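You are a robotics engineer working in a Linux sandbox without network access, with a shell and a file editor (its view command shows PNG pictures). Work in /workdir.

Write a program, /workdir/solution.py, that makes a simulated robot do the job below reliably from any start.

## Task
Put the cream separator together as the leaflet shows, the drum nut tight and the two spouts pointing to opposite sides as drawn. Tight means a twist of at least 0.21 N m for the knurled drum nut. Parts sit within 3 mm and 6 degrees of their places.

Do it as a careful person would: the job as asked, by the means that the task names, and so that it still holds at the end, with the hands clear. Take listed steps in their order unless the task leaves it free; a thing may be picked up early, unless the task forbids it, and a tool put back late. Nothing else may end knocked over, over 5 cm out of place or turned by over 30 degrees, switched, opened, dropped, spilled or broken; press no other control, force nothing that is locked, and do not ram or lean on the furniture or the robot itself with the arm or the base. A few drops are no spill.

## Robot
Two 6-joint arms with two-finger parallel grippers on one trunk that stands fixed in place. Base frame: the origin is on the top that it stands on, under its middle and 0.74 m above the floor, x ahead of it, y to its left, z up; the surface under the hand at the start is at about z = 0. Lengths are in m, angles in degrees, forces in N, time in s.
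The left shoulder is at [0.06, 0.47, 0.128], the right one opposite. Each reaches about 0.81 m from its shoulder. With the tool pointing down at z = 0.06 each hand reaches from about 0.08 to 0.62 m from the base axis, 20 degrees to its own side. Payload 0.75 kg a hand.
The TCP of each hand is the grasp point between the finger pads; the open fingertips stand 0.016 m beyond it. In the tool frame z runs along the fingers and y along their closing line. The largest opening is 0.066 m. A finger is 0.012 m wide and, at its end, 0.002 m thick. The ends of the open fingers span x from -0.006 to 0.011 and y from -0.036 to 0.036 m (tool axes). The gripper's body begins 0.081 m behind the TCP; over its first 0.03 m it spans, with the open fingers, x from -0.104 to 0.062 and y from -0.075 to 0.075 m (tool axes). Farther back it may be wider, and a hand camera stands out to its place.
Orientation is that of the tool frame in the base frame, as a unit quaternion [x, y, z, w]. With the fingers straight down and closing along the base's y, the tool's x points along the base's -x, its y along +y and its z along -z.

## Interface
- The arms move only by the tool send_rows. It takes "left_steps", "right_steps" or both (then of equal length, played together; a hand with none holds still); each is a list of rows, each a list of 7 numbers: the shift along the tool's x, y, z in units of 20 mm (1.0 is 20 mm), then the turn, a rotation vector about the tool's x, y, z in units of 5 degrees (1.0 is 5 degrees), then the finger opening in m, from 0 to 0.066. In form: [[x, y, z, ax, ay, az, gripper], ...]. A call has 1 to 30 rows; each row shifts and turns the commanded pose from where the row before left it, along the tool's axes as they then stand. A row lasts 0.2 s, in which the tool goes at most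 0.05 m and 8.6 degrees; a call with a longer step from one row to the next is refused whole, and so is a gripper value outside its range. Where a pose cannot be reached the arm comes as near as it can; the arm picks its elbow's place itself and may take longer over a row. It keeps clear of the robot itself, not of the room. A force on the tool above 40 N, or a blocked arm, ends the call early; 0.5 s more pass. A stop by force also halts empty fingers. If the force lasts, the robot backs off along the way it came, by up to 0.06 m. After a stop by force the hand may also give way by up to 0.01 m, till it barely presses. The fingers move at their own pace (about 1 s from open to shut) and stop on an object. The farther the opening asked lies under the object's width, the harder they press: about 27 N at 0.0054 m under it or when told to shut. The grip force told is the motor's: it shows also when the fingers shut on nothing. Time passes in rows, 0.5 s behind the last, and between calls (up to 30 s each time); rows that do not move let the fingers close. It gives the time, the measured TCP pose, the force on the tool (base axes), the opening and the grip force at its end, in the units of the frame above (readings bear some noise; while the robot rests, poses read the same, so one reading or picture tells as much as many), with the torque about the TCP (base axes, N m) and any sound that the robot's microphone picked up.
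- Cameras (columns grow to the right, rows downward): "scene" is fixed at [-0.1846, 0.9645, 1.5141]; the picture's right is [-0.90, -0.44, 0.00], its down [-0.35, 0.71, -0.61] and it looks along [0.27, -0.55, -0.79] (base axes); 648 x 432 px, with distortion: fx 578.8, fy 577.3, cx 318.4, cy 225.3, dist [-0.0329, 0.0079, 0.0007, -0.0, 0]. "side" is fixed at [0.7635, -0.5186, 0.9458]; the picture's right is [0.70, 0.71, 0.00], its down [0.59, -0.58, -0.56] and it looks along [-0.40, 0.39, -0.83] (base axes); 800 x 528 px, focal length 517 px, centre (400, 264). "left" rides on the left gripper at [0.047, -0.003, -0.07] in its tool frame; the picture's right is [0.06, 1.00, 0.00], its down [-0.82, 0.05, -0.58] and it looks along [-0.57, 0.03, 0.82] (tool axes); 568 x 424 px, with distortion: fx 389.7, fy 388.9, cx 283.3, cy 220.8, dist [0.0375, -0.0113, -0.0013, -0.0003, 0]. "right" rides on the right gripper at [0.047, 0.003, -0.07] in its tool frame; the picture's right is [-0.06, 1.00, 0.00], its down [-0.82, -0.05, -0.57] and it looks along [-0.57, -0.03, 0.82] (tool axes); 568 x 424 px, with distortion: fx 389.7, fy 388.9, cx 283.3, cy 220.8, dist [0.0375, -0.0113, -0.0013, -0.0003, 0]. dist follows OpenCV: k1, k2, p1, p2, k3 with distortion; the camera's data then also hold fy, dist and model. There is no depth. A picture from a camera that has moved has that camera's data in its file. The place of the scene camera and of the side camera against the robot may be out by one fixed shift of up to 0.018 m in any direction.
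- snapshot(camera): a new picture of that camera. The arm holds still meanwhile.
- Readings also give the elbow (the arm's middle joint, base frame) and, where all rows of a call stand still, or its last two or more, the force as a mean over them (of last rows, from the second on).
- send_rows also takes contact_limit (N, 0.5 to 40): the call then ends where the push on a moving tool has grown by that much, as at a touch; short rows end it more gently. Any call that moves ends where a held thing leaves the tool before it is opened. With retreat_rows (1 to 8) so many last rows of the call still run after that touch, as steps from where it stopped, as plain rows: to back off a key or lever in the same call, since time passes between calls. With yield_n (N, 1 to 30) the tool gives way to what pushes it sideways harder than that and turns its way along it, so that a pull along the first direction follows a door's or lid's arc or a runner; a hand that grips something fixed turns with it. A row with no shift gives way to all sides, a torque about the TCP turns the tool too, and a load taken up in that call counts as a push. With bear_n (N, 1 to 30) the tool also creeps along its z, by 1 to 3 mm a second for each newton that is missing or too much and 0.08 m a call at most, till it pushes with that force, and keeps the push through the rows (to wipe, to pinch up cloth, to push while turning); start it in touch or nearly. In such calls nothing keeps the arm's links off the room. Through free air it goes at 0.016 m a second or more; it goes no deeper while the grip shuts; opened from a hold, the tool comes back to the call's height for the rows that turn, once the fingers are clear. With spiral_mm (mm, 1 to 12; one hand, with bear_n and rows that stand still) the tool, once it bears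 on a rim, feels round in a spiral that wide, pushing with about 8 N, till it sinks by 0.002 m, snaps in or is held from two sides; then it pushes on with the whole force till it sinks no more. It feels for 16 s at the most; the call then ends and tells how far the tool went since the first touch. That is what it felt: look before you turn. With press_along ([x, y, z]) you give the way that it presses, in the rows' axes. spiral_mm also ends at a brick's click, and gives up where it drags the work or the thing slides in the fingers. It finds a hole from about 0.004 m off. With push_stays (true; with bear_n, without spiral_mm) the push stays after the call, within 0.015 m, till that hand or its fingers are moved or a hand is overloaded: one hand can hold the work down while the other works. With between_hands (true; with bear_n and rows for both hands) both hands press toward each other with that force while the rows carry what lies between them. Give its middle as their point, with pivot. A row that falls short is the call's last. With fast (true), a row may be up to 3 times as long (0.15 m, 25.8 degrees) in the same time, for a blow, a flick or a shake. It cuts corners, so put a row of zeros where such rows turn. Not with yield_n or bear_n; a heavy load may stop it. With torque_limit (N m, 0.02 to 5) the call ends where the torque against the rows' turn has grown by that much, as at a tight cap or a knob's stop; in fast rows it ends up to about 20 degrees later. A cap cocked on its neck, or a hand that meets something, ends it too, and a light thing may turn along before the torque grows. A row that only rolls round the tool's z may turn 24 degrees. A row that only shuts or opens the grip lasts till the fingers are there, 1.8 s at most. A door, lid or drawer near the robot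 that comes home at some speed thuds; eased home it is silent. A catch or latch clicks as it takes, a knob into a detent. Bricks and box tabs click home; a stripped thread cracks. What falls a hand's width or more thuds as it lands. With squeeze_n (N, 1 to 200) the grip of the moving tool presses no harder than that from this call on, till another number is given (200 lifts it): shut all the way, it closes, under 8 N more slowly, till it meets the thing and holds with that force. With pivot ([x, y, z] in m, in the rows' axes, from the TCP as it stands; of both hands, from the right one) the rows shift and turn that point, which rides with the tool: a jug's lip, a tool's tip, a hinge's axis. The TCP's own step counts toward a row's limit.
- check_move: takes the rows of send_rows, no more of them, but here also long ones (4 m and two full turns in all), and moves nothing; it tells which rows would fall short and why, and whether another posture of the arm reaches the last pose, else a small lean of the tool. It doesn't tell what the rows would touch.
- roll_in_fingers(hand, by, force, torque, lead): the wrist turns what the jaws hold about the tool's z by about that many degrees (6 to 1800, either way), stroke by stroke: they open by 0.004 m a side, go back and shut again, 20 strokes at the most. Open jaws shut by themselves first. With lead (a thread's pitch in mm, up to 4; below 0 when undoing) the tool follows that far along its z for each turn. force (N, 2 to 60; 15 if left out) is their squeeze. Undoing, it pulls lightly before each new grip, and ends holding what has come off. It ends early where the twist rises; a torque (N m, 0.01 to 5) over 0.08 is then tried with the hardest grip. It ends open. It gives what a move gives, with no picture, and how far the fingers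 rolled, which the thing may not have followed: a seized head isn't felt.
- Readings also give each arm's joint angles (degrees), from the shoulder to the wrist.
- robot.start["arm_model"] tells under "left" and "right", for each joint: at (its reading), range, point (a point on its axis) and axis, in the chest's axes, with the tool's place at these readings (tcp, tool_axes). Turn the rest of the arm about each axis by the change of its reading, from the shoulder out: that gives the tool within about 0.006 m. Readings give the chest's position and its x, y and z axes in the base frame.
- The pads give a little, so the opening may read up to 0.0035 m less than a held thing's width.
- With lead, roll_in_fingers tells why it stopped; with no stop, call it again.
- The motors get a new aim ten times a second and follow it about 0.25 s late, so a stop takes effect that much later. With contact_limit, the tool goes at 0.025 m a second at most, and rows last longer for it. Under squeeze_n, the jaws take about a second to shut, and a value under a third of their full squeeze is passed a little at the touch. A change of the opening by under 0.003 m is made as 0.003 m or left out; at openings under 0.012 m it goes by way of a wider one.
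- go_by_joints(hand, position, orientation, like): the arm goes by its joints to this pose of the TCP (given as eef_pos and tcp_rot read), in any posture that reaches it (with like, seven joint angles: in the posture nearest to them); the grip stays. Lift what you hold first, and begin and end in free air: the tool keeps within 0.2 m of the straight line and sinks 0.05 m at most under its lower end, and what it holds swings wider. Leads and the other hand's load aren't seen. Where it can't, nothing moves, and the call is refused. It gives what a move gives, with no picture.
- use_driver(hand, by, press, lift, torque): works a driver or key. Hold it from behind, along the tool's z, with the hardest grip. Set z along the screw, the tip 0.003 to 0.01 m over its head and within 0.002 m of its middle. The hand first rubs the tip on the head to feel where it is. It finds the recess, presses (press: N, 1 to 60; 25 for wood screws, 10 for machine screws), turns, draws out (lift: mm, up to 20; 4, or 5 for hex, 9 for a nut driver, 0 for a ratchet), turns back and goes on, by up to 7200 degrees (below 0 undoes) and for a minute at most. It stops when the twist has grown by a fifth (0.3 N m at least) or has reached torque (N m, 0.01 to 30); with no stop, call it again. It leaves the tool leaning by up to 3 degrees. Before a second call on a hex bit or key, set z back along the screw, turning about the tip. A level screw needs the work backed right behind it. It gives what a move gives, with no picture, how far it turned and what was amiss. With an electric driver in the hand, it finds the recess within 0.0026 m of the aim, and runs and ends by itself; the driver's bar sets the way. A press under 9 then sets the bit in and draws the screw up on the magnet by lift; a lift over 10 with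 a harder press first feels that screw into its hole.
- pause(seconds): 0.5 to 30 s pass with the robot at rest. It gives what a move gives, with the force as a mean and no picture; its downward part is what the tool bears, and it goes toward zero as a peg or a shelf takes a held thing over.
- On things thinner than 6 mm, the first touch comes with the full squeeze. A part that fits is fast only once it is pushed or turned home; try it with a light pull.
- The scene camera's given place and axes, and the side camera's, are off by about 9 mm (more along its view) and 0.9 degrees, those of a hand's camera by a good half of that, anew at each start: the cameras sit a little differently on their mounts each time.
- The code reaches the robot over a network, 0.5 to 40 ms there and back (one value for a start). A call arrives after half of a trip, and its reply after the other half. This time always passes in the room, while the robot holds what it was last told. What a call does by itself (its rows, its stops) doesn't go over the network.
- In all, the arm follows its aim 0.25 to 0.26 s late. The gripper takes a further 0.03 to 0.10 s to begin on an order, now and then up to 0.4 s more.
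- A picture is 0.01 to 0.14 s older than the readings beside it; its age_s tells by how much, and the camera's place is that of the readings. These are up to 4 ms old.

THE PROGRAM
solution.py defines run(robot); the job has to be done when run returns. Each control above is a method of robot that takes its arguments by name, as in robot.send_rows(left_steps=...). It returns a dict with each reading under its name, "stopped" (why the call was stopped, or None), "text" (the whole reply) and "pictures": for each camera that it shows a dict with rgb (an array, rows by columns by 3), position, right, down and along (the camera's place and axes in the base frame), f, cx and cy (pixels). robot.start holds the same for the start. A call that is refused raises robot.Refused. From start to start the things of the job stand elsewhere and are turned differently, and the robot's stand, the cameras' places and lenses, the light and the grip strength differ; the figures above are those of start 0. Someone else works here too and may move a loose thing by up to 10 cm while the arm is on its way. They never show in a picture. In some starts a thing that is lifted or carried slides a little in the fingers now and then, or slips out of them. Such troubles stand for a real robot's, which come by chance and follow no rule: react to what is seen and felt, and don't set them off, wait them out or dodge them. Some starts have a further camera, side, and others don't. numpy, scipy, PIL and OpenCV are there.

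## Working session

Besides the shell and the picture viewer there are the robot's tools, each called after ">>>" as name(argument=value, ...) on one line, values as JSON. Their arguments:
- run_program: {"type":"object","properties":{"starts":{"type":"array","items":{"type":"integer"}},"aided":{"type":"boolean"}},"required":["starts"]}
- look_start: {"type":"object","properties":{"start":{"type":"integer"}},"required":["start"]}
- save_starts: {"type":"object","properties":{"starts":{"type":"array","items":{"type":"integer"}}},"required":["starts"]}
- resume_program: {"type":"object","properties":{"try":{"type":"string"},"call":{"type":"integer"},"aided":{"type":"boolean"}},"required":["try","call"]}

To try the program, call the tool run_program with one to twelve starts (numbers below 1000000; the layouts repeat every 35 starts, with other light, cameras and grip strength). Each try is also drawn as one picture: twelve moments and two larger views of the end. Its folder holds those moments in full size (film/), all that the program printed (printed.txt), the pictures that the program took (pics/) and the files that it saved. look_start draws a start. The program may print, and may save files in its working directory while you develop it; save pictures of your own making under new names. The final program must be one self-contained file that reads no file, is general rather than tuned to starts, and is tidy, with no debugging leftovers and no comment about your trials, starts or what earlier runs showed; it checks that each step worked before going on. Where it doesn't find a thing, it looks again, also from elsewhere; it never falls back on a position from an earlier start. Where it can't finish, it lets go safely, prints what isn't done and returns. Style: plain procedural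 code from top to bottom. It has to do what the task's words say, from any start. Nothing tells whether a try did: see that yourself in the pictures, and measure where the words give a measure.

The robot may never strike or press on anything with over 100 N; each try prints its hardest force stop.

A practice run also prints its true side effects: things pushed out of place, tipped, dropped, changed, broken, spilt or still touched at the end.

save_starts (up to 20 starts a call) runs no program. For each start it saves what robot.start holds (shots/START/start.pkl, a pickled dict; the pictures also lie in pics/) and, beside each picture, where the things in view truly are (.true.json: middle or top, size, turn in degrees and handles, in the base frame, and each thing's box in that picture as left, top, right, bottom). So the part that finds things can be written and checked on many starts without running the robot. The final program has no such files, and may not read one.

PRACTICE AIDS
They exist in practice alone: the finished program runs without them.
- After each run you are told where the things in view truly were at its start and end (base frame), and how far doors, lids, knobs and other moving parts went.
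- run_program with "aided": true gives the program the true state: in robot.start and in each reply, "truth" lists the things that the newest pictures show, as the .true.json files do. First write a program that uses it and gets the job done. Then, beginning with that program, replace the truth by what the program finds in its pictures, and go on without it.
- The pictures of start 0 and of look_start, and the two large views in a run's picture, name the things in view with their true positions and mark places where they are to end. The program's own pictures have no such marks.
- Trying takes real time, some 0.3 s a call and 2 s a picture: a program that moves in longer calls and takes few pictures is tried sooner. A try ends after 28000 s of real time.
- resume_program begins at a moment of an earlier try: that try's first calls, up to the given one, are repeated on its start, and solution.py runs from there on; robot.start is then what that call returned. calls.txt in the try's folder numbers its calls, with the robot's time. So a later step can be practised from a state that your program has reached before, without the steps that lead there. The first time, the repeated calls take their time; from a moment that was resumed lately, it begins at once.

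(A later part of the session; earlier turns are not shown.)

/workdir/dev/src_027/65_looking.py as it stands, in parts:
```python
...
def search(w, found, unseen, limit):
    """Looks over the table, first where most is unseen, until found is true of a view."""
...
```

```bash
cd /workdir; cat > dev/t40.py <<'EOF'
import glob,re,sys,numpy as np
np.set_printoptions(precision=1,suppress=True,linewidth=200)
def vec(s): return np.array([float(x) for x in s.split()])
rows={}
for r in sorted(glob.glob('runs/'+sys.argv[1])):
    try: L=open(r+'/notes.txt').read().split('\n')
    except: continue
    st=[];plan=None
    for l in L:
        if ' PLAN ' in l: plan=l; st=[]
        m=re.search(r'state (lower|press).*?\[([^\]]*)\] yaw',l)
        if m: st.append(vec(m.group(2)))
        m=re.search(r'SEAT (skim spout|cream spout|chamber|float|bowl|tap) ([\d.]+) \d+ \[([^\]]*)\] lean \[[^\]]*\] mate \[([^\]]*)\]',l)
        if m and st:
            p=vec(m.group(3))[:2]; mate=vec(m.group(4))
            hand=re.search(r"\('(\w+)'.*'tilt', (-?\d+), 'place', (-?\d+)",plan)
            rows.setdefault(m.group(1),[]).append((r[5:],st[0],st[-1],p-mate,p,hand.groups() if hand else None))
            st=[]
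for k,v in rows.items():
    print(k)
    for r,a,b,d,p,h in v:
        if len(sys.argv)>2: print(' ',r,'first',a,'last',b,'seen',d,'diff',d-b[:2],'abs',p,h)
    B=np.array([b[:2] for r,a,b,d,p,h in v]);D=np.array([d for r,a,b,d,p,h in v]);P=np.array([p for r,a,b,d,p,h in v])
    print(' n',len(v),'last mean',B.mean(0),'sd',B.std(0),'seen mean',D.mean(0),'sd',D.std(0),'diff sd',(D-B).std(0),'corr',[round(np.corrcoef(B[:,i],D[:,i])[0,1],2) for i in (0,1)],'abs>2.5:',(np.hypot(*P.T)>2.5).sum(),'max',np.hypot(*P.T).max().round(1))
EOF
python dev/t40.py '027*' 1; python dev/t40.py '02[0-7]*'; cat src/40_motion.py
```

```text
skim spout
  027_start101 first [-0.5  0.3  1.3] last [0.  0.5 0.5] seen [-0.5 -0. ] diff [-0.5 -0.5] abs [-0.5 -0. ] ('right', '35', '55')
  027_start104 first [-1.1  1.1  1.9] last [-0.7  1.2  0.2] seen [-1.2  0.5] diff [-0.4 -0.7] abs [-1.2  0.5] ('right', '7', '-12')
  027_start107 first [-0.3  0.1  1.1] last [ 0.9  0.6 -0.2] seen [0.8 0.5] diff [-0.  -0.1] abs [0.8 0.5] ('left', '21', '-12')
  027_start115 first [ 0.3 -0.1  3.2] last [0.9 0.3 0.7] seen [0.9 0.2] diff [-0.  -0.1] abs [0.9 0.2] ('right', '7', '119')
  027_start84 first [-0.9  0.1  1.2] last [-0.7  0.8  0.6] seen [-0.6  0.8] diff [0.1 0. ] abs [-0.6  0.8] ('right', '7', '99')
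  027_start85 first [ 0.7 -0.6  3.7] last [ 0.6 -0.   0.5] seen [ 0.3 -0.1] diff [-0.2 -0.1] abs [ 0.3 -0.1] ('right', '7', '99')
  027_start86 first [-0.6  0.3  4. ] last [-0.6  0.4  0.2] seen [-1. -0.] diff [-0.4 -0.4] abs [-1. -0.] ('right', '7', '-11')
  027_start87 first [0.3 1.1 4.8] last [1.  1.1 0.4] seen [0.8 1. ] diff [-0.2 -0.1] abs [0.8 1. ] ('right', '35', '15')
  027_start89 first [-0.1 -0.   2.8] last [ 0.4  0.3 -0.3] seen [0.3 0.8] diff [-0.   0.4] abs [0.3 0.8] ('right', '21', '22')
  027_start94 first [-0.1 -0.6  1.7] last [0.5 1.  0.9] seen [0.5 0.7] diff [ 0.  -0.3] abs [0.5 0.7] ('right', '21', '82')
  027_start96 first [-0.1  0.3  4.1] last [0.1 0.5 0. ] seen [0.2 0.3] diff [ 0.1 -0.1] abs [0.2 0.3] ('right', '7', '126')
 n 11 last mean [0.2 0.6] sd [0.6 0.4] seen mean [0.1 0.4] sd [0.7 0.4] diff sd [0.2 0.3] corr [np.float64(0.96), np.float64(0.69)] abs>2.5: 0 max 1.3
cream spout
  027_start101 first [0.3 0.2 4.2] last [1.7 2.2 0.2] seen [0.3 2.1] diff [-1.4 -0.1] abs [-0.1  2.1] ('right', '35', '55')
  027_start104 first [-0.8 -0.9  4.4] last [-0.5 -0.7  0.5] seen [-0.6 -0.4] diff [-0.2  0.3] abs [-1.8  0.1] ('right', '0', '128')
  027_start107 first [ 0.2 -0.2  4.2] last [0.3 0.2 1.3] seen [0.1 0.2] diff [-0.2  0. ] abs [0.9 0.6] ('right', '28', '75')
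  027_start115 first [0.4 0.7 8.3] last [0.3 0.9 0.6] seen [0.2 0.9] diff [-0.1  0.1] abs [1. 1.] ('right', '14', '39')
  027_start84 first [0.  0.1 2.2] last [0.5 0.5 0.3] seen [0.2 0.3] diff [-0.3 -0.2] abs [-0.5  1.1] ('right', '14', '29')
  027_start85 first [-0.9 -0.5  2.2] last [-0.4  0.3  0.8] seen [-0.6  0.3] diff [-0.2 -0.1] abs [-0.3  0.2] ('right', '14', '29')
  027_start86 first [-0.5  0.5  2.8] last [-0.6  0.5  0.7] seen [-0.4  0.4] diff [ 0.2 -0.1] abs [-1.5  0.3] ('right', '14', '29')
  027_start87 first [0.1 1.1 3.3] last [1.1 1.8 0.1] seen [0.4 1.3] diff [-0.7 -0.5] abs [1.2 2.3] ('right', '35', '45')
  027_start89 first [0.1 0.  5.6] last [0.7 0.1 0.2] seen [-0.   0.5] diff [-0.7  0.4] abs [0.2 1.3] ('right', '21', '22')
  027_start94 first [-0.  -0.1  7.2] last [0.2 0.4 0.5] seen [0.  0.5] diff [-0.2  0.1] abs [0.5 1.4] ('right', '21', '22')
  027_start96 first [-0.4  0.3  1.5] last [-0.2  0.5  1.2] seen [-0.3  0.7] diff [-0.   0.2] abs [-0.1  1. ] ('right', '14', '106')
 n 11 last mean [0.3 0.6] sd [0.7 0.8] seen mean [-0.1  0.6] sd [0.3 0.6] diff sd [0.4 0.2] corr [np.float64(0.87), np.float64(0.96)] abs>2.5: 1 max 2.6
chamber
  027_start101 first [0.2 1.8 6.5] last [ 1.7 -1.   0.9] seen [ 0.8 -0.5] diff [-0.8  0.6] abs [0.8 1.4] ('right', '35', '45')
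  027_start104 first [0.2 0.1 2.4] last [0.1 0.4 0.6] seen [-0.2  0.3] diff [-0.3 -0. ] abs [-1.9  0.4] ('right', '0', '48')
  027_start107 first [0.  0.4 2.7] last [0.2 0.3 0.9] seen [ 0.2 -0.8] diff [-0.  -1.1] abs [ 1.1 -0.2] ('right', '28', '25')
  027_start115 first [-0.1 -0.1  1.2] last [-0.2 -0.1  1.3] seen [-0.1  0.1] diff [0.2 0.2] abs [0.9 1. ] ('right', '14', '29')
  027_start84 first [-0.2 -0.2  0.8] last [-0.4 -0.4  0.8] seen [ 0.3 -0.2] diff [0.7 0.2] abs [-0.2  0.9] ('right', '14', '29')
  027_start85 first [-0.4  0.2  4.3] last [-0.   0.7  0.9] seen [0.3 0.7] diff [ 0.3 -0. ] abs [0.3 0.9] ('right', '14', '29')
  027_start86 first [-0.2  0.4  2.6] last [-0.1  0.3  1.1] seen [-0.2  0.2] diff [-0.1 -0.1] abs [-1.8  0.4] ('right', '7', '-1')
  027_start87 first [-1.1  1.2  6.2] last [-0.1  1.7 -0.1] seen [-0.2  0.8] diff [-0.1 -0.8] abs [1.1 3.2] ('right', '35', '45')
  027_start89 first [0.4 0.8 5. ] last [0.  0.9 0.7] seen [-0.1  0.7] diff [-0.1 -0.2] abs [0.1 2. ] ('right', '21', '22')
  027_start94 first [0.1 0.3 2.9] last [0.1 0.7 0.9] seen [-0.2  1.1] diff [-0.3  0.5] abs [0.4 2.5] ('right', '21', '82')
  027_start96 first [-0.3 -0.5  0.4] last [-0.4 -0.3  0.6] seen [-0.7 -0.2] diff [-0.4  0.1] abs [-0.8  0.8] ('right', '14', '96')
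 n 11 last mean [0.1 0.3] sd [0.5 0.7] seen mean [-0.   0.2] sd [0.4 0.6] diff sd [0.4 0.5] corr [np.float64(0.72), np.float64(0.73)] abs>2.5: 1 max 3.4
float
  027_start101 first [0.4 0.5 5.6] last [ 0.3  0.7 -0.1] seen [0.3 0.4] diff [-0.  -0.3] abs [1.4 1.8] ('right', '35', '55')
  027_start104 first [-0.5  1.1  7.2] last [-0.6  1.4 -0. ] seen [-0.4  1.5] diff [0.2 0.1] abs [-2.4  2.1] ('left', '28', '-65')
  027_start107 first [ 1.1 -0.7 -0.6] last [ 1.1 -0.7 -0.6] seen [ 0.7 -0.6] diff [-0.4  0. ] abs [ 2.3 -0.8] ('left', '21', '-52')
  027_start115 first [0.1 0.3 4.7] last [0.  0.1 0.7] seen [ 0.1 -0.2] diff [ 0.  -0.3] abs [1.1 0.9] ('right', '14', '49')
  027_start84 first [0.9 0.3 6.2] last [ 1.6 -0.9 -0.4] seen [ 2.1 -0.6] diff [0.5 0.3] abs [2.3 0.4] ('left', '42', '-57')
  027_start85 first [-1.1 -0.1  2.7] last [-1.1 -0.1  0.5] seen [-1.2  0.4] diff [-0.   0.4] abs [-0.2  1.4] ('right', '49', '49')
  027_start86 first [-0.7 -0.1  3.3] last [-0.4  0.3  1.8] seen [-0.4  0.2] diff [ 0.  -0.1] abs [-2.1  0.6] ('right', '14', '49')
  027_start87 first [-0.8 -0.4  4.7] last [-0.7  0.1  0.9] seen [0.  0.1] diff [0.8 0. ] abs [1.3 3.4] ('right', '49', '55')
  027_start89 first [-0.6  0.7  6.4] last [-0.6  0.7  0. ] seen [-0.9  0.2] diff [-0.3 -0.4] abs [-0.9  2.2] ('right', '28', '52')
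  027_start94 first [-0.1 -0.1  1.4] last [ 0.6 -0.1  0.5] seen [ 1.  -0.2] diff [ 0.4 -0. ] abs [1.4 2.1] ('left', '49', '-54')
  027_start96 first [-0.1 -0.2  2.3] last [-0.4  0.1  0.3] seen [-0.5  0.1] diff [-0.1  0. ] abs [-1.4  1.1] ('right', '28', '56')
 n 11 last mean [-0.   0.2] sd [0.8 0.6] seen mean [0.1 0.1] sd [0.9 0.5] diff sd [0.3 0.2] corr [np.float64(0.93), np.float64(0.92)] abs>2.5: 3 max 3.6
bowl
  027_start101 first [ 0.7 -0.1  2. ] last [-0.2 -0.1  0.2] seen [0.4 0. ] diff [0.6 0.1] abs [1.5 1.4] ('right', '35', '25')
  027_start104 first [0.  0.7 1.8] last [-0.5  0.2 -0.2] seen [-0.5 -0.2] diff [-0.1 -0.4] abs [-2.5  0.5] ('right', '0', '18')
  027_start107 first [-1.   1.3 -0.4] last [-1.   1.3 -0.4] seen [-1.4  0.4] diff [-0.4 -0.8] abs [0.2 0.3] ('right', '35', '25')
  027_start115 first [0.8 0.2 8.9] last [0.1 0.2 0.1] seen [ 0.1 -0.6] diff [ 0.  -0.8] abs [1.  0.6] ('right', '21', '19')
  027_start84 first [0.3 0.2 1.3] last [ 0.1  0.5 -0.6] seen [-0.1  0.2] diff [-0.2 -0.2] abs [0.7 1.3] ('right', '21', '19')
  027_start85 first [ 0.  -0.4  2.3] last [ 0.5 -0.3  0.1] seen [ 0.5 -0.8] diff [-0.  -0.4] abs [1.6 0.3] ('right', '21', '79')
  027_start86 first [-0.6 -0.   3.3] last [-0.6  0.2 -0.5] seen [-1.  -0.4] diff [-0.4 -0.6] abs [-2.7 -0.1] ('right', '21', '19')
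  027_start87 first [ 0.2  0.5 -0.1] last [ 0.2  0.5 -0.1] seen [0.5 0.3] diff [ 0.3 -0.2] abs [1.8 3.8] ('right', '35', '85')
  027_start89 first [-0.8  0.3  0.8] last [-0.4  0.4 -0.1] seen [-0.2 -0.4] diff [ 0.1 -0.8] abs [-0.3  1.7] ('right', '28', '12')
  027_start94 first [-0.5  0.3  2.8] last [-0.4  0.8 -0.4] seen [-0.6  0.5] diff [-0.2 -0.2] abs [-0.   2.9] ('right', '28', '12')
  027_start96 first [-0.3 -0.4  1.6] last [-0.4 -0.9  0.3] seen [-0.6 -1.2] diff [-0.2 -0.3] abs [-1.4 -0.2] ('right', '21', '96')
 n 11 last mean [-0.2  0.3] sd [0.4 0.5] seen mean [-0.3 -0.2] sd [0.6 0.5] diff sd [0.3 0.3] corr [np.float64(0.91), np.float64(0.86)] abs>2.5: 4 max 4.2
tap
  027_start101 first [-0.3  0.2 15.3] last [-0.6  0.3 -0.2] seen [1.1 0.9] diff [1.7 0.7] abs [1.7 0.9] ('right', '49', '55')
  027_start104 first [ 0.  -0.3 15.3] last [-0.1 -0.4  0.2] seen [0.3 0.5] diff [0.4 0.9] abs [-3.2 -0.2] ('right', '35', '58')
  027_start107 first [ 0.3  0.9 14.4] last [-0.9  0.4  0.2] seen [0.3 0.6] diff [1.3 0.2] abs [1.2 0.1] ('right', '49', '55')
  027_start115 first [ 0.   0.1 13.3] last [-0.   0.5  0.1] seen [0.2 0.6] diff [0.2 0.1] abs [1.3 1.4] ('right', '28', '49')
  027_start84 first [ 0.1  1.  14.6] last [-0.5  0.4 -0.3] seen [0.2 0.5] diff [0.7 0.1] abs [0.5 1.5] ('right', '35', '49')
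  027_start85 first [-1.3  0.6 16.8] last [-0.7 -0.  -0.2] seen [0.4 0.4] diff [1.1 0.4] abs [1.4 0.2] ('right', '42', '49')
  027_start86 first [-0.   0.2 14.3] last [ 0.1 -0.   0.1] seen [0. 0.] diff [-0.1  0. ] abs [-2.8 -0.1] ('right', '28', '49')
  027_start87 first [ 1.  -0.7 14.4] last [ 1.2 -1.  -0.4] seen [ 1.4 -1.5] diff [ 0.2 -0.5] abs [2.7 3. ] ('left', '35', '-52')
  027_start89 first [ 0.6  0.6 17.6] last [0.6 1.3 0.2] seen [0.9 1.2] diff [ 0.3 -0. ] abs [-0.5  2.8] ('right', '49', '52')
  027_start94 first [ 0.2  0.8 15.2] last [ 0.2  0.6 -0.2] seen [0.5 0.6] diff [0.3 0. ] abs [-0.1  3.2] ('right', '42', '52')
  027_start96 first [-0.2 -0.2 16.1] last [-0.2  0.1  0.2] seen [ 0.4 -0.8] diff [ 0.6 -0.9] abs [-1.9  1.1] ('left', '49', '-58')
 n 11 last mean [-0.1  0.2] sd [0.6 0.6] seen mean [0.5 0.3] sd [0.4 0.7] diff sd [0.5 0.5] corr [np.float64(0.52), np.float64(0.79)] abs>2.5: 5 max 4.1
skim spout
 n 42 last mean [0.2 0.4] sd [0.5 0.6] seen mean [0.1 0.3] sd [0.6 0.5] diff sd [0.4 0.5] corr [np.float64(0.77), np.float64(0.58)] abs>2.5: 0 max 1.3
cream spout
 n 42 last mean [0.1 0.4] sd [0.5 0.7] seen mean [-0.2  0.4] sd [0.5 0.6] diff sd [0.4 0.4] corr [np.float64(0.66), np.float64(0.86)] abs>2.5: 1 max 2.6
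chamber
 n 41 last mean [-0.1  0.3] sd [0.5 0.6] seen mean [-0.1  0.2] sd [0.4 0.5] diff sd [0.3 0.4] corr [np.float64(0.82), np.float64(0.73)] abs>2.5: 2 max 3.4
float
 n 40 last mean [0.2 0.2] sd [0.7 0.5] seen mean [0.3 0.3] sd [0.9 0.6] diff sd [0.6 0.5] corr [np.float64(0.73), np.float64(0.6)] abs>2.5: 12 max 3.8
bowl
 n 38 last mean [-0.3  0. ] sd [0.5 0.6] seen mean [-0.4 -0.3] sd [0.6 0.7] diff sd [0.4 0.8] corr [np.float64(0.83), np.float64(0.33)] abs>2.5: 6 max 4.2
tap
 n 35 last mean [-0.1  0.3] sd [0.4 0.4] seen mean [0.5 0.4] sd [0.4 0.9] diff sd [0.6 0.9] corr [np.float64(0.12), np.float64(0.26)] abs>2.5: 8 max 4.1


# ---------------------------------------------------------------------------------------------
# Moving the soft arms

WIDE = 66.0
SAG = np.array([0, -0.22, -0.11, -1.0, -0.7, 0]) * DEG        # per N m of weight on the joint
FRICTION = np.array([0.17, 0.49, 0.82, 0.16, 0.33, 0.23]) * DEG
FRICTION_PER_LOAD = np.array([0, 0.1, -0.09, 0, 0, 0]) * DEG
LEAST_MOVE = np.array([0.05, 0.06, 0.06, 0.1, 0.08, 0.1]) * DEG   # a joint sticks on anything less
ROW_SHIFT, ROW_TURN = 48.0, 8.3 * DEG
MARGIN = 20.0                                                 # the gap that is kept on the way


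def make_arm(hand):
    return Record(hand=hand, read=None, width=WIDE, opening=WIDE, command=None, lost=True,
                  goal=None, side=np.zeros(6), trail=np.zeros((2, 6)), twist=0.0,
                  errors=np.zeros(17), offsets=np.zeros(6), stand=np.eye(4),
                  told_mount=None, seen_mount=None, mount=None, mount_quality=-1.0, blank=None,
                  held=None, hold=None, unsure=None)


def take_reading(w, reading):
    for hand, arm in w.arms.items():
        arm.read = read_joints(reading, hand)
        arm.width = 1000 * reading[hand + "_gripper_width"]
        arm.twist = read_pose(reading, hand)[:3, 2] @ reading[hand + "_moment"]
    return reading


def trailing(arm, q):
    """How far each joint's aim has to be ahead of the joint to move it backward and forward."""
    pose, axes, points = chain(arm.hand, q)
    shoulder, elbow, wrist = points[1:4]
    centres = np.array([(shoulder + elbow) / 2, (elbow + wrist) / 2, wrist + 80 * pose[:3, 2]])
    masses = np.array([0.8, 0.7, 0.8]) * (np.arange(3) >= np.array([[3], [0], [1], [2], [2], [3]]))
    levers = np.einsum("jm,jmk->jk", masses, centres - points[:, None]) / 1000
    load = (np.cross(levers, -9.81 * Z) * axes).sum(1)
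    friction = FRICTION + FRICTION_PER_LOAD * np.abs(load)
    return SAG * load + np.array([-friction, friction]) + arm.trail


def renew_aim(w, arm):
    """In free air, sets the arm's aim outright, since rows drift and after a stop it is known only roughly."""
    try:
        take_reading(w, w.robot.go_by_joints(
            hand=arm.hand, position=(arm.command[:3, 3] / 1000).tolist(),
            orientation=Rotation.from_matrix(arm.command[:3, :3]).as_quat().tolist(),
            like=np.insert(arm.read * JOINT_SIGNS[arm.hand] / DEG, 2, 0).tolist()))
        arm.lost, arm.goal = False, None
    except w.robot.Refused:
        pass


def send_poses(w, arm, poses, **options):
    """Sends the arm's aim through these poses."""
    rows, aims = [], [arm.command]
    for pose in poses:
        shift, spin = pose[:3, 3] - aims[-1][:3, 3], turn_between(aims[-1], pose)
        count = int(max(length(shift) / ROW_SHIFT, length(spin) / ROW_TURN)) + 1
        for _ in range(count):
            axes = aims[-1][:3, :3]
            rows.append(np.r_[shift @ axes / 20 / count, spin @ axes / (5 * DEG) / count,
                              arm.opening / 1000].round(9).tolist())
            aims.append(moved(aims[-1], shift / count, spin / count))
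    for first in range(0, len(rows), 30):
        before = chain(arm.hand, arm.read)[0]
        reading = take_reading(w, w.robot.send_rows(**{arm.hand + "_steps": rows[first:first + 30]}, **options))
        now = chain(arm.hand, arm.read)[0]
        if "bear_n" in options:
            aims[-1] = moved(aims[first], now[:3, 3] - before[:3, 3], turn_between(before, now))
            arm.lost, arm.goal = True, None
        elif reading["stopped"] or (len(rows) > 1 and "out of reach" in reading["text"]):
            arm.command, arm.lost, arm.goal = now, True, None
            raise Mishap((reading["stopped"] or "the arm fell short").split(";")[0])
    arm.command = aims[-1]


def drive(w, arm, path, free=True):
    """Takes the arm through these true joint angles, aiming ahead by what each joint trails.
    In free air it learns from where the arm ends."""
    if arm.goal is None:
        arm.goal, arm.side = arm.read, np.zeros(6)
    goals, aims = [arm.goal], []
    for q in path:
        goal = q - arm.offsets
        going = np.abs(goal - arm.goal) > LEAST_MOVE
        arm.goal, arm.side = np.where(going, goal, arm.goal), np.where(going, np.sign(goal - arm.goal), arm.side)
        back, forth = trailing(arm, goal)
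        aims.append(goal + (forth + back) / 2 + arm.side * (forth - back) / 2)
        goals.append(arm.goal)
    send_poses(w, arm, [chain(arm.hand, aim)[0] for aim in aims + aims[-1:]])
    if free and not arm.lost:
        ways = np.ptp(goals, axis=0)
        miss = np.clip(goal - arm.read, -DEG, DEG) * (ways > 0)
        arm.trail += np.where([arm.side < 0, arm.side > 0], 0.5, 0.25 if ways.max() > 10 * DEG else 0.0) * miss


def set_fingers(w, arm, opening, squeeze=200):
    arm.opening = opening
    send_poses(w, arm, [arm.command], squeeze_n=squeeze)


def eased(count):
    """Shares of a way for so many rows, with a soft start and end."""
    speeds = np.minimum(np.minimum(np.arange(count) + 0.7, np.arange(count)[::-1] + 0.35), 2)
    return np.cumsum(speeds) / speeds.sum()


def joint_path(arm, start, end):
    """Joint angles from start to end, moving all joints evenly."""
    poses = [tool_pose(arm, q) for q in np.linspace(start, end, 4)]
    far = sum(max(length(b[:3, 3] - a[:3, 3]) / 36, length(turn_between(a, b)) / (7.4 * DEG))
              for a, b in zip(poses, poses[1:]))
    return [start + (end - start) * share for share in eased(int(far + 2.5))]


def straight_path(arm, start, end, pace):
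    """Joint angles along the straight line between two tool poses, at so many mm a row."""
    shift, spin = end[:3, 3] - start[:3, 3], turn_between(start, end)
    far = max(length(shift) / pace, length(spin) / (5 * DEG))
    path = [joints_for(arm, moved(start, shift * share, spin * share)) for share in eased(int(far + 2.2))]
    if any(q is None for q in path):
        raise Mishap("a place is out of reach")
    return path


def glide(w, arm, pose, pace=12.0, free=True):
    """Moves the tool straight to a pose."""
    drive(w, arm, straight_path(arm, tool_pose(arm), pose, pace), free)


def rise(w, arm, pose, height, free=False):
    """Takes the tool straight up to so high above this pose, or as far as the arm reaches."""
    for height in np.arange(height, 3, -3):
        if joints_for(arm, raised(pose, height)) is not None:
            return glide(w, arm, raised(pose, height), 7, free)


def run_up(arm, pose, point, height):
    """A pose above this one from which all joints come to it in motion, so that none sticks.
    The given point of the tool comes straight down."""
    centre = carry(pose, point)
    outward = unit((centre - SHOULDER[arm.hand]) * [1, 1, 0])
    return raised(turned_about(pose, centre, 1.2 * DEG * outward), height)


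def settle(w, arm, pose, point, across, up, tries=5):
    """Comes down to a pose again and again, until a point of the tool is near enough to its place."""
    for attempt in range(tries):
        miss = carry(pose, point) - carry(tool_pose(arm), point)
        if length(miss[:2]) < across * (1 + 0.12 * attempt) and abs(miss[2]) < up:
            return
        start = run_up(arm, pose, point, 9)
        drive(w, arm, straight_path(arm, tool_pose(arm), start, 12) + straight_path(arm, start, pose, 3.5))


def lifted(arm, q, height, reach):
    """Joint angles with the tool at least this high and the wrist at most this far out."""
    pose = chain(arm.hand, q)[0]
    pose[2, 3] = max(pose[2, 3], height)
    wrist = pose[:3, 3] - WRIST_TO_TOOL * pose[:3, 2] - SHOULDER[arm.hand]
    reach = min(reach, np.sqrt(max(588 ** 2 - wrist[2] ** 2, 100)))
    pose[:2, 3] -= unit(wrist[:2]) * max(length(wrist[:2]) - reach, 0)
    q = unchain(arm.hand, pose)
    return np.clip(q, *(JOINT_RANGE + arm.offsets + np.array([[3], [-3]]) * DEG))


def waypoints(arm, q):
    """Joint angles to pass on a way from or to these: higher, nearer to the shoulder, or aside."""
    pose = tool_pose(arm, q)
    shifts = np.vstack([grid((-80, 0, 80), (-80, 0, 80), (5, 50)), grid((-35, 0, 35), (-35, 0, 35), [20]),
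                        np.outer((-50, -110, -170), pose[:3, 2])])
    aside = [joints_for(arm, moved(pose, shift)) for shift in shifts]
    return ([lifted(arm, q, *limits) for limits in grid((110, 160, 210, 260, 320, 380), (600, 400, 280))]
            + [q for q in aside if q is not None and joint_room(arm, q) > 3 * DEG])


def clear_way(w, arm, start, goal):
    """The shortest path that keeps the margin to everything, or most of it, if there is one. Near
    its ends the gap may be as narrow as it is there."""
    cloud = load_points(arm)
    stops = np.array([start, goal, *np.unique(np.round(waypoints(arm, start) + waypoints(arm, goal), 3), axis=0)])
    places, ends = np.array([tool_pose(arm, q)[:3, 3] for q in stops]), room(w, arm, stops[:2], cloud)

    def margins(path):
        ways = length(np.array([tool_pose(arm, q)[:3, 3] for q in path])[:, None] - places[:2])
        return room(w, arm, path, cloud) / np.clip((0.7 * ends + 0.2 * ways).min(1), 1, MARGIN)

    rows = 2.5 + np.maximum(length(places[:, None] - places) / 36, np.abs(stops[:, None] - stops).max(2) / (7 * DEG))
    kept, checked = np.minimum.outer(*[np.r_[1, margins(stops[1:])]] * 2), set()
    for least in (1, 0.7, 0.4):
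        while (onward := dijkstra(rows * (kept >= least), indices=1, return_predecessors=True)[1])[0] >= 0:
            legs = [(0, onward[0])]
            while legs[-1][1] != 1:
                legs.append((legs[-1][1], onward[legs[-1][1]]))
            for a, b in set(legs) - checked:
                kept[a, b] = kept[b, a] = margins(np.linspace(stops[a], stops[b], int(2 * rows[a, b]))[1:]).min()
                checked.add((a, b))
            if all(kept[leg] >= least for leg in legs):
                return [q for a, b in legs for q in joint_path(arm, stops[a], stops[b])]
    return None


def travel(w, arm, pose):
    """Takes the tool to a pose, clear of everything. Where it is hemmed in, it first goes straight up."""
    if arm.lost:
        renew_aim(w, arm)
    goal = joints_for(arm, pose)
    if goal is None:
        raise Mishap("a place is out of reach")
    for _ in range(4):
        path = clear_way(w, arm, true_joints(arm), goal)
        if path:
            return drive(w, arm, path)
        if room(w, arm, [true_joints(arm)], load_points(arm))[0] > MARGIN:
            break
        rise(w, arm, tool_pose(arm), 35)
    raise Mishap("there is no clear way")


def around_shoulder(arm, bearing, reach, height, yaw=0.0, tilt=0.0):
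    return frame(SHOULDER[arm.hand] * [1, 1, 0] + turn(bearing * Z) @ [reach, 0, height],
                 pointing(bearing + yaw, tilt))


def park(w, arm):
    travel(w, arm, around_shoulder(arm, 0, 260, 260))


def take_turn(w, arm):
    """Makes this the arm that works; the other one waits at its own side."""
    if w.working is not None and w.working is not arm:
        park(w, w.working)
    w.working = arm
    return arm
```

```bash
cd /workdir; cat src/65_looking.py src/90_main.py; sed -n 286,298p src/70_handling.py
```

```text
# ---------------------------------------------------------------------------------------------
# Looking around

CAMERA = np.array([47.0, 0.0, -70.0])                         # in the tool's frame
SIGHT = unit(np.array([-0.42, 0.0, 0.9]))                     # from the camera past the fingertips
CELLS = np.array([cell for cell in grid(np.arange(0, 750, 30), np.arange(-660, 601, 30), [25])
                  if 130 < min(length((cell - shoulder)[:2]) for shoulder in SHOULDER.values()) < 700])


def snapshot(w, arm):
    picture = w.robot.snapshot(camera=arm.hand)["pictures"][arm.hand]
    if arm.mount_quality < 0.93 and arm.width > WIDE - 1:
        find_mount(arm, picture)
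    for view in w.views:
        view.light = view.directions = view.colours = None
    w.views.append(hand_view(arm, picture))
    return w.views[-1]


def forget_pictures(w):
    for view in w.views:
        view.rgb = view.light = view.directions = view.colours = view.covered = None


def missing(w):
    """The kinds of things of which not all are known for sure."""
    names = [step.name for step in STEPS] + ["holder"]
    sure = [thing.name for thing in present(w)
            if thing.state != "standing" or (thing.hits > 1.2 and thing.misses < 2)]
    return [name for name in dict.fromkeys(names) if sure.count(name) < names.count(name)]


def forget(w, thing):
    """Notes that a thing has left its place. What it was laid out on stays behind."""
    if thing.state != "standing" or thing.hits > 1.2:
        w.last_seen[thing.name] = thing.pose[:3, 3] * [1, 1, 0]
        if thing.state == "standing" and thing.shape.rest:
            stand = "seal stand" if thing.name == "seal" else "peg"
            w.fixtures.append(make_thing(stand, frame(w.last_seen[thing.name])))
    thing.state = "gone"


def weed(w):
    """Drops the things that were seen by mistake, or twice, or have turned up elsewhere."""
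    standing = [thing for thing in present(w, w.base) if thing.state == "standing"]
    for thing in sorted(standing, key=lambda thing: thing.hits):
        kin = [other for other in present(w, thing) if other.name == thing.name]
        surplus = sum(other.hits > 1.2 and not other.misses for other in kin) >= max(
            sum(step.name == thing.name for step in STEPS), 1)
        if (thing.misses > 1.1 * thing.hits or (surplus and (thing.misses or thing.hits < 1.2))
                or any(other.state == "standing" and overlap(thing, other) for other in kin)):
            forget(w, thing)


def study(w, view, target=None):
    """Measures all that a view shows, looks in it for what is missing, and calibrates the arm.
    Once the survey is over, a missing part is no longer expected on a stand."""
    sight_known(w, view, target)
    calibrate(w)
    weed(w)
    names = [name for name in missing(w) if not (w.leaflet and SHAPES[name].rest)]
    if names:
        sight_new(w, view, names)
        calibrate(w)
    return view


def looking_at(target, axes, distance):
    return frame(target - axes @ (CAMERA + distance * SIGHT), axes)


def bearing_of(arm, place):
    offset = place - SHOULDER[arm.hand]
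    return np.arctan2(offset[1], offset[0])


def view_from(w, arm, pose):
    """The view that the open hand would have at this pose; None if it cannot get there."""
    q = joints_for(arm, pose)
    if q is None or joint_room(arm, q) < 3 * DEG or room(w, arm, [q], hand_points(WIDE))[0] < 18:
        return None
    return Record(**vars(arm.blank), pose=pose @ arm.mount, q=q, arm=arm, tool=pose)


def picture_from(w, arm, pose):
    """Takes a picture with the open hand at this pose. It opens on the way if there is room for that."""
    if room(w, arm, [true_joints(arm)], hand_points(WIDE))[0] > 5:
        arm.opening = WIDE
    travel(w, arm, pose)
    if arm.opening < WIDE:
        set_fingers(w, arm, WIDE)
    return snapshot(w, arm)


def look_from(w, place):
    """Takes a picture from a place that view_from gave; None if the hand does not get there."""
    try:
        return picture_from(w, take_turn(w, place.arm), place.tool)
    except Mishap:
        return None


def look_closely(w, arm, thing, yaw, tilt, level=0.5, back=0.0):
    """Takes a picture of a thing from close by, with the hand turned about like this if it can be.
    The camera aims at this share of the thing's height and stands so much farther back."""
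    form, best = thing.shape, (np.inf, None)
    target = carry(thing.pose, Z * form.height * level)
    near = 125 + 1.2 * form.radius + 0.45 * form.height + back
    options = grid(span(180, 30) * DEG, np.arange(-12, 61, 12) * DEG, (0, 40, 100))
    costs = np.abs(options - [0, tilt, 0]) @ [1 / (30 * DEG), 1 / (16 * DEG), 1 / 40]
    for cost, (swing, lean, farther) in sorted(zip(costs, options), key=lambda entry: entry[0]):
        if cost >= best[0]:
            break
        view = view_from(w, arm, looking_at(target, pointing(yaw + swing, lean), near + farther))
        if view:
            share = visible_edges(view, form, thing.pose, present(w, thing))[2]
            best = min(best, (cost + 12 * max(0.8 - share, 0), view.tool), key=lambda entry: entry[0])
    if best[1] is None:
        raise Mishap(f"the {thing.name} cannot be looked at")
    return picture_from(w, arm, best[1])


def coverage(w, view):
    """How well a view shows each cell of the table, from 0 to 0.9."""
    eye, shown = view.pose[:3, 3], local(view.pose, CELLS)[:, 2] > 0
    for offset in (22 * X, -22 * X, 22 * Y, -22 * Y):
        shown &= in_sight(view, project(view, CELLS + offset))
    shown[shown] = unhidden(CELLS[shown], eye, [thing for thing in present(w) if thing.shape.height > 50])
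    return shown * np.clip((600 - length(CELLS - eye)) / 200, 0, 0.9)


def lookouts(w, arm):
    """Views of the table from all over an arm's reach."""
    inward, views = -np.sign(SHOULDER[arm.hand][1]), []
    for bearing, yaw in grid(np.arange(-45, 91, 15) * inward, (-45, 0, 45)) * DEG:
        for reach, height, tilt in ((190, 220, -22), (260, 250, -12), (350, 260, -8), (440, 240, -6),
                                    (480, 230, 2), (360, 340, 0)):
            view = view_from(w, arm, around_shoulder(arm, bearing, reach, height, yaw, tilt * DEG))
            if view:
                view.shown = coverage(w, view)
                views.append(view)
    return views


def search(w, found, unseen, limit):
    """Looks over the table, first where most is unseen, until found is true of a view."""
    places = [view for arm in w.arms.values() for view in lookouts(w, arm)]

    def worth(place):
        way = np.abs(place.q - true_joints(place.arm)).max() / (40 * DEG)
        return place.shown @ unseen / (3 + way + 4 * (place.arm is not w.working))

    for _ in range(min(limit, len(places))):
        view = look_from(w, places.pop(int(np.argmax([worth(place) for place in places]))))
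        if view and found(study(w, view)):
            return
        unseen = unseen * (1 - coverage(w, view)) if view else unseen
        for thing in present(w):
            if thing.state == "standing" and thing.hits <= 1.2 and not thing.misses:
                unseen[length((CELLS - thing.pose[:3, 3])[:, :2]).argmin()] += 4


def confirmed_pose(w, name, views, fits):
    """Of these fits to the last view, the pose that the first view bears out best, if any."""
    form, best = SHAPES[name], (0, None)
    for fit in fits:
        if not (convincing(views[-1], form, fit, 0.55) and all_round(fit) and fit.share > 0.45
                and lowest(form, fit.pose) > -9):
            continue
        pose = grounded(views[-1], form, fit.pose)
        back = fit_pose(views[0], form, pose, present(w), spread(2.0, 2 * DEG))
        known = any(length((other.pose - pose)[:3, 3]) < 6 and other.pose[:3, 2] @ pose[:3, 2] > 0.98
                    for other in present(w))
        if convincing(views[0], form, back, 0.5) and length((back.pose - pose)[:3, 3]) < 6 and not known:
            best = max(best, (merit(fit) + merit(back) + 0.05 * pose[2, 2], pose), key=lambda entry: entry[0])
    return best[1]


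def sight_fallen(w, view, name):
    """Looks in a view for a part that lies anyhow, and makes sure of it from close by and from another side."""
    form, fits = SHAPES[name], fallen_fits(w, view, name)
    for pose in apart(form, [fit.pose for fit in fits if merit(fit) > 1.15], 2):
        thing, middle = make_thing(name, pose, "loose"), carry(pose, Z * form.height / 2)
        yaw = np.arctan2(*(middle - view.pose[:3, 3])[1::-1])
        yaw += 50 * DEG * np.sign(wrap(bearing_of(view.arm, middle) - yaw))
        try:
            close = study(w, look_closely(w, view.arm, thing, yaw, 24 * DEG, back=20))
        except Mishap:
            continue
        if name not in missing(w):
            return
        rivals = [locate(close, form, fit.pose, 11, present(w)) for fit in fits
                  if length((fit.pose - pose)[:3, 3]) < 2 * form.radius]
        thing.pose = confirmed_pose(w, name, (view, close), rivals + fallen_fits(w, close, name, middle))
        if thing.pose is not None:
            return w.things.append(thing)


def find_again(w, name, limit):
    """Searches for a part that has fallen or was moved, first around where it was last."""
    def found(view):
        if name in missing(w):
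            sight_fallen(w, view, name)
        return name not in missing(w)

    way = length((CELLS - w.last_seen.get(name, MIDDLE))[:, :2])
    search(w, found, 0.02 + np.exp(-(way / 110) ** 2), limit)


def find_base(w, arm, guess):
    """Looks at the base from three sides, which gives the arm its first calibration. Until then
    the hand aims by where its own pictures show red."""
    seen, options = [], grid(span(48, 12), (6, 14, 22, 30)) * DEG
    for attempt in range(16):
        if guess is None:
            guess = MIDDLE + [-40 * (attempt // 6), 120 * np.sin(2 * attempt), 0]
        side = np.array([(0, 22), (48, 6), (-48, 6)][(attempt + len(seen)) // 2 % 3]) * DEG
        poses = [looking_at(guess + 40 * Z, pointing(bearing_of(arm, guess) + swing, tilt), 255)
                 for swing, tilt in options[np.argsort(length(options - side))]]
        place = next(filter(None, (view_from(w, arm, pose) for pose in poses)), None)
        view = place and look_from(w, place)
        guess = view and red_place(view)
        fit = guess is not None and sight_base(view, guess)
        if fit:
            if w.base is None:
                w.base = make_thing("base", upright(fit.pose, SHAPES["base"]), "seated")
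                w.things.append(w.base)
            add_sighting(view, w.base, fit)
            calibrate(w, 3)
            seen, guess = seen + [view], w.base.pose[:3, 3]
        if len(seen) == 3:
            break
    if len(seen) < 2:
        raise Mishap(f"the {arm.hand} hand does not find the base")
    for view in seen:
        study(w, view)


def survey(w):
    """Calibrates both arms and finds the base, the leaflet and the parts."""
    for arm in w.arms.values():
        travel(w, arm, around_shoulder(arm, arm.read[0], 260, 260))
        park(w, arm)
    guess = red_place(make_view(w.robot.snapshot(camera="scene")["pictures"]["scene"]))
    for arm in w.arms.values():
        find_base(w, arm, w.base.pose[:3, 3] if w.base else guess)
    unseen = np.prod([1 - coverage(w, view) for view in w.views], axis=0)
    search(w, lambda view: not set(missing(w)) - {"holder"}, unseen, 24)
    for thing in present(w):
        if thing.name in MARKS and thing.name != "bottom":
            find_yaw(w, thing, [view for view in w.views if sighting_of(view, thing)])
    w.leaflet, w.floor = find_leaflet(w, w.views), 0.0
    w.fixtures.append(w.leaflet)
    forget_pictures(w)


# ---------------------------------------------------------------------------------------------
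# The job

def wake(robot):
    fixtures = [make_thing("pole", frame())] + [make_thing("arm foot", frame(place * [1, 1, 0]))
                                                for place in SHOULDER.values()]
    w = Record(robot=robot, arms={hand: make_arm(hand) for hand in HANDS}, working=None, things=[], views=[],
               fixtures=fixtures, floor=100.0, base=None, leaflet=None, last_seen={}, stack=[], plan=None,
               placed=None, measured=None)
    take_reading(w, robot.start)
    for hand, arm in w.arms.items():
        arm.command = read_pose(robot.start, hand)
        find_mount(arm, robot.start["pictures"][hand])
    return w


def persist(w, action, step):
    """Does something for a step of the leaflet, beginning anew after each mishap or broken fit."""
    for attempt in range(14):
        try:
            if attempt and w.plan:
                back_off(w)
            return action(w, step)
        except (Mishap, ValueError, IndexError) as trouble:
            reason = str(trouble)
    raise Mishap(reason)


def check_spout(w, step):
    point_spout(w, step, next(thing for thing in w.stack if thing.name == step.name))


def clear_hands(w):
    """Sets down what a hand still holds and takes the hands aside."""
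    arm = w.working
    for action in (lambda: w.plan and back_off(w), lambda: arm.held and put_down(w, arm), lambda: park(w, arm)):
        try:
            action()
        except Mishap as mishap:
            print(f"The {arm.hand} hand may not be clear: {mishap}.")


def run(robot):
    w = wake(robot)
    try:
        survey(w)
        for step in STEPS:
            persist(w, do_step, step)
        for step in STEPS:
            if step.yaw is not None:
                persist(w, check_spout, step)
        print("The cream separator is put together.")
    except Mishap as mishap:
        undone = dict.fromkeys(step.name for step in STEPS[len(w.stack):]) or ["the way the spouts point"]
        print(f"Stopped, since {mishap}. Not done: {', '.join(undone)}.")
    if w.working:
        clear_hands(w)
    (x, y, z), planned = -(thing.pose @ plan.grip)[:3, 0], thing.pose.copy()
    view = look_closely(w, arm, thing, np.arctan2(y, x), max(np.arcsin(z), 0))
    if not measure_anew(w, view, thing):
        forget(w, thing)
        study(w, view)
        raise Mishap(f"the {step.name} is not where it was")
    if step.yaw is not None and lean_of(thing.pose) < 45 * DEG:
        find_yaw(w, thing, [view])
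    if length(turn_between(planned, thing.pose)) > 8 * DEG:
        thing.tried.clear()
        raise Mishap(f"the {step.name} has been turned")
    arm.opening, start = step.opening, run_up(arm, thing.pose @ plan.grip, TIPS, shortfall(thing, plan.grip))
    travel(w, arm, moved(start, way_out(step, thing, plan.grip) * rise_of(step, thing)))
```

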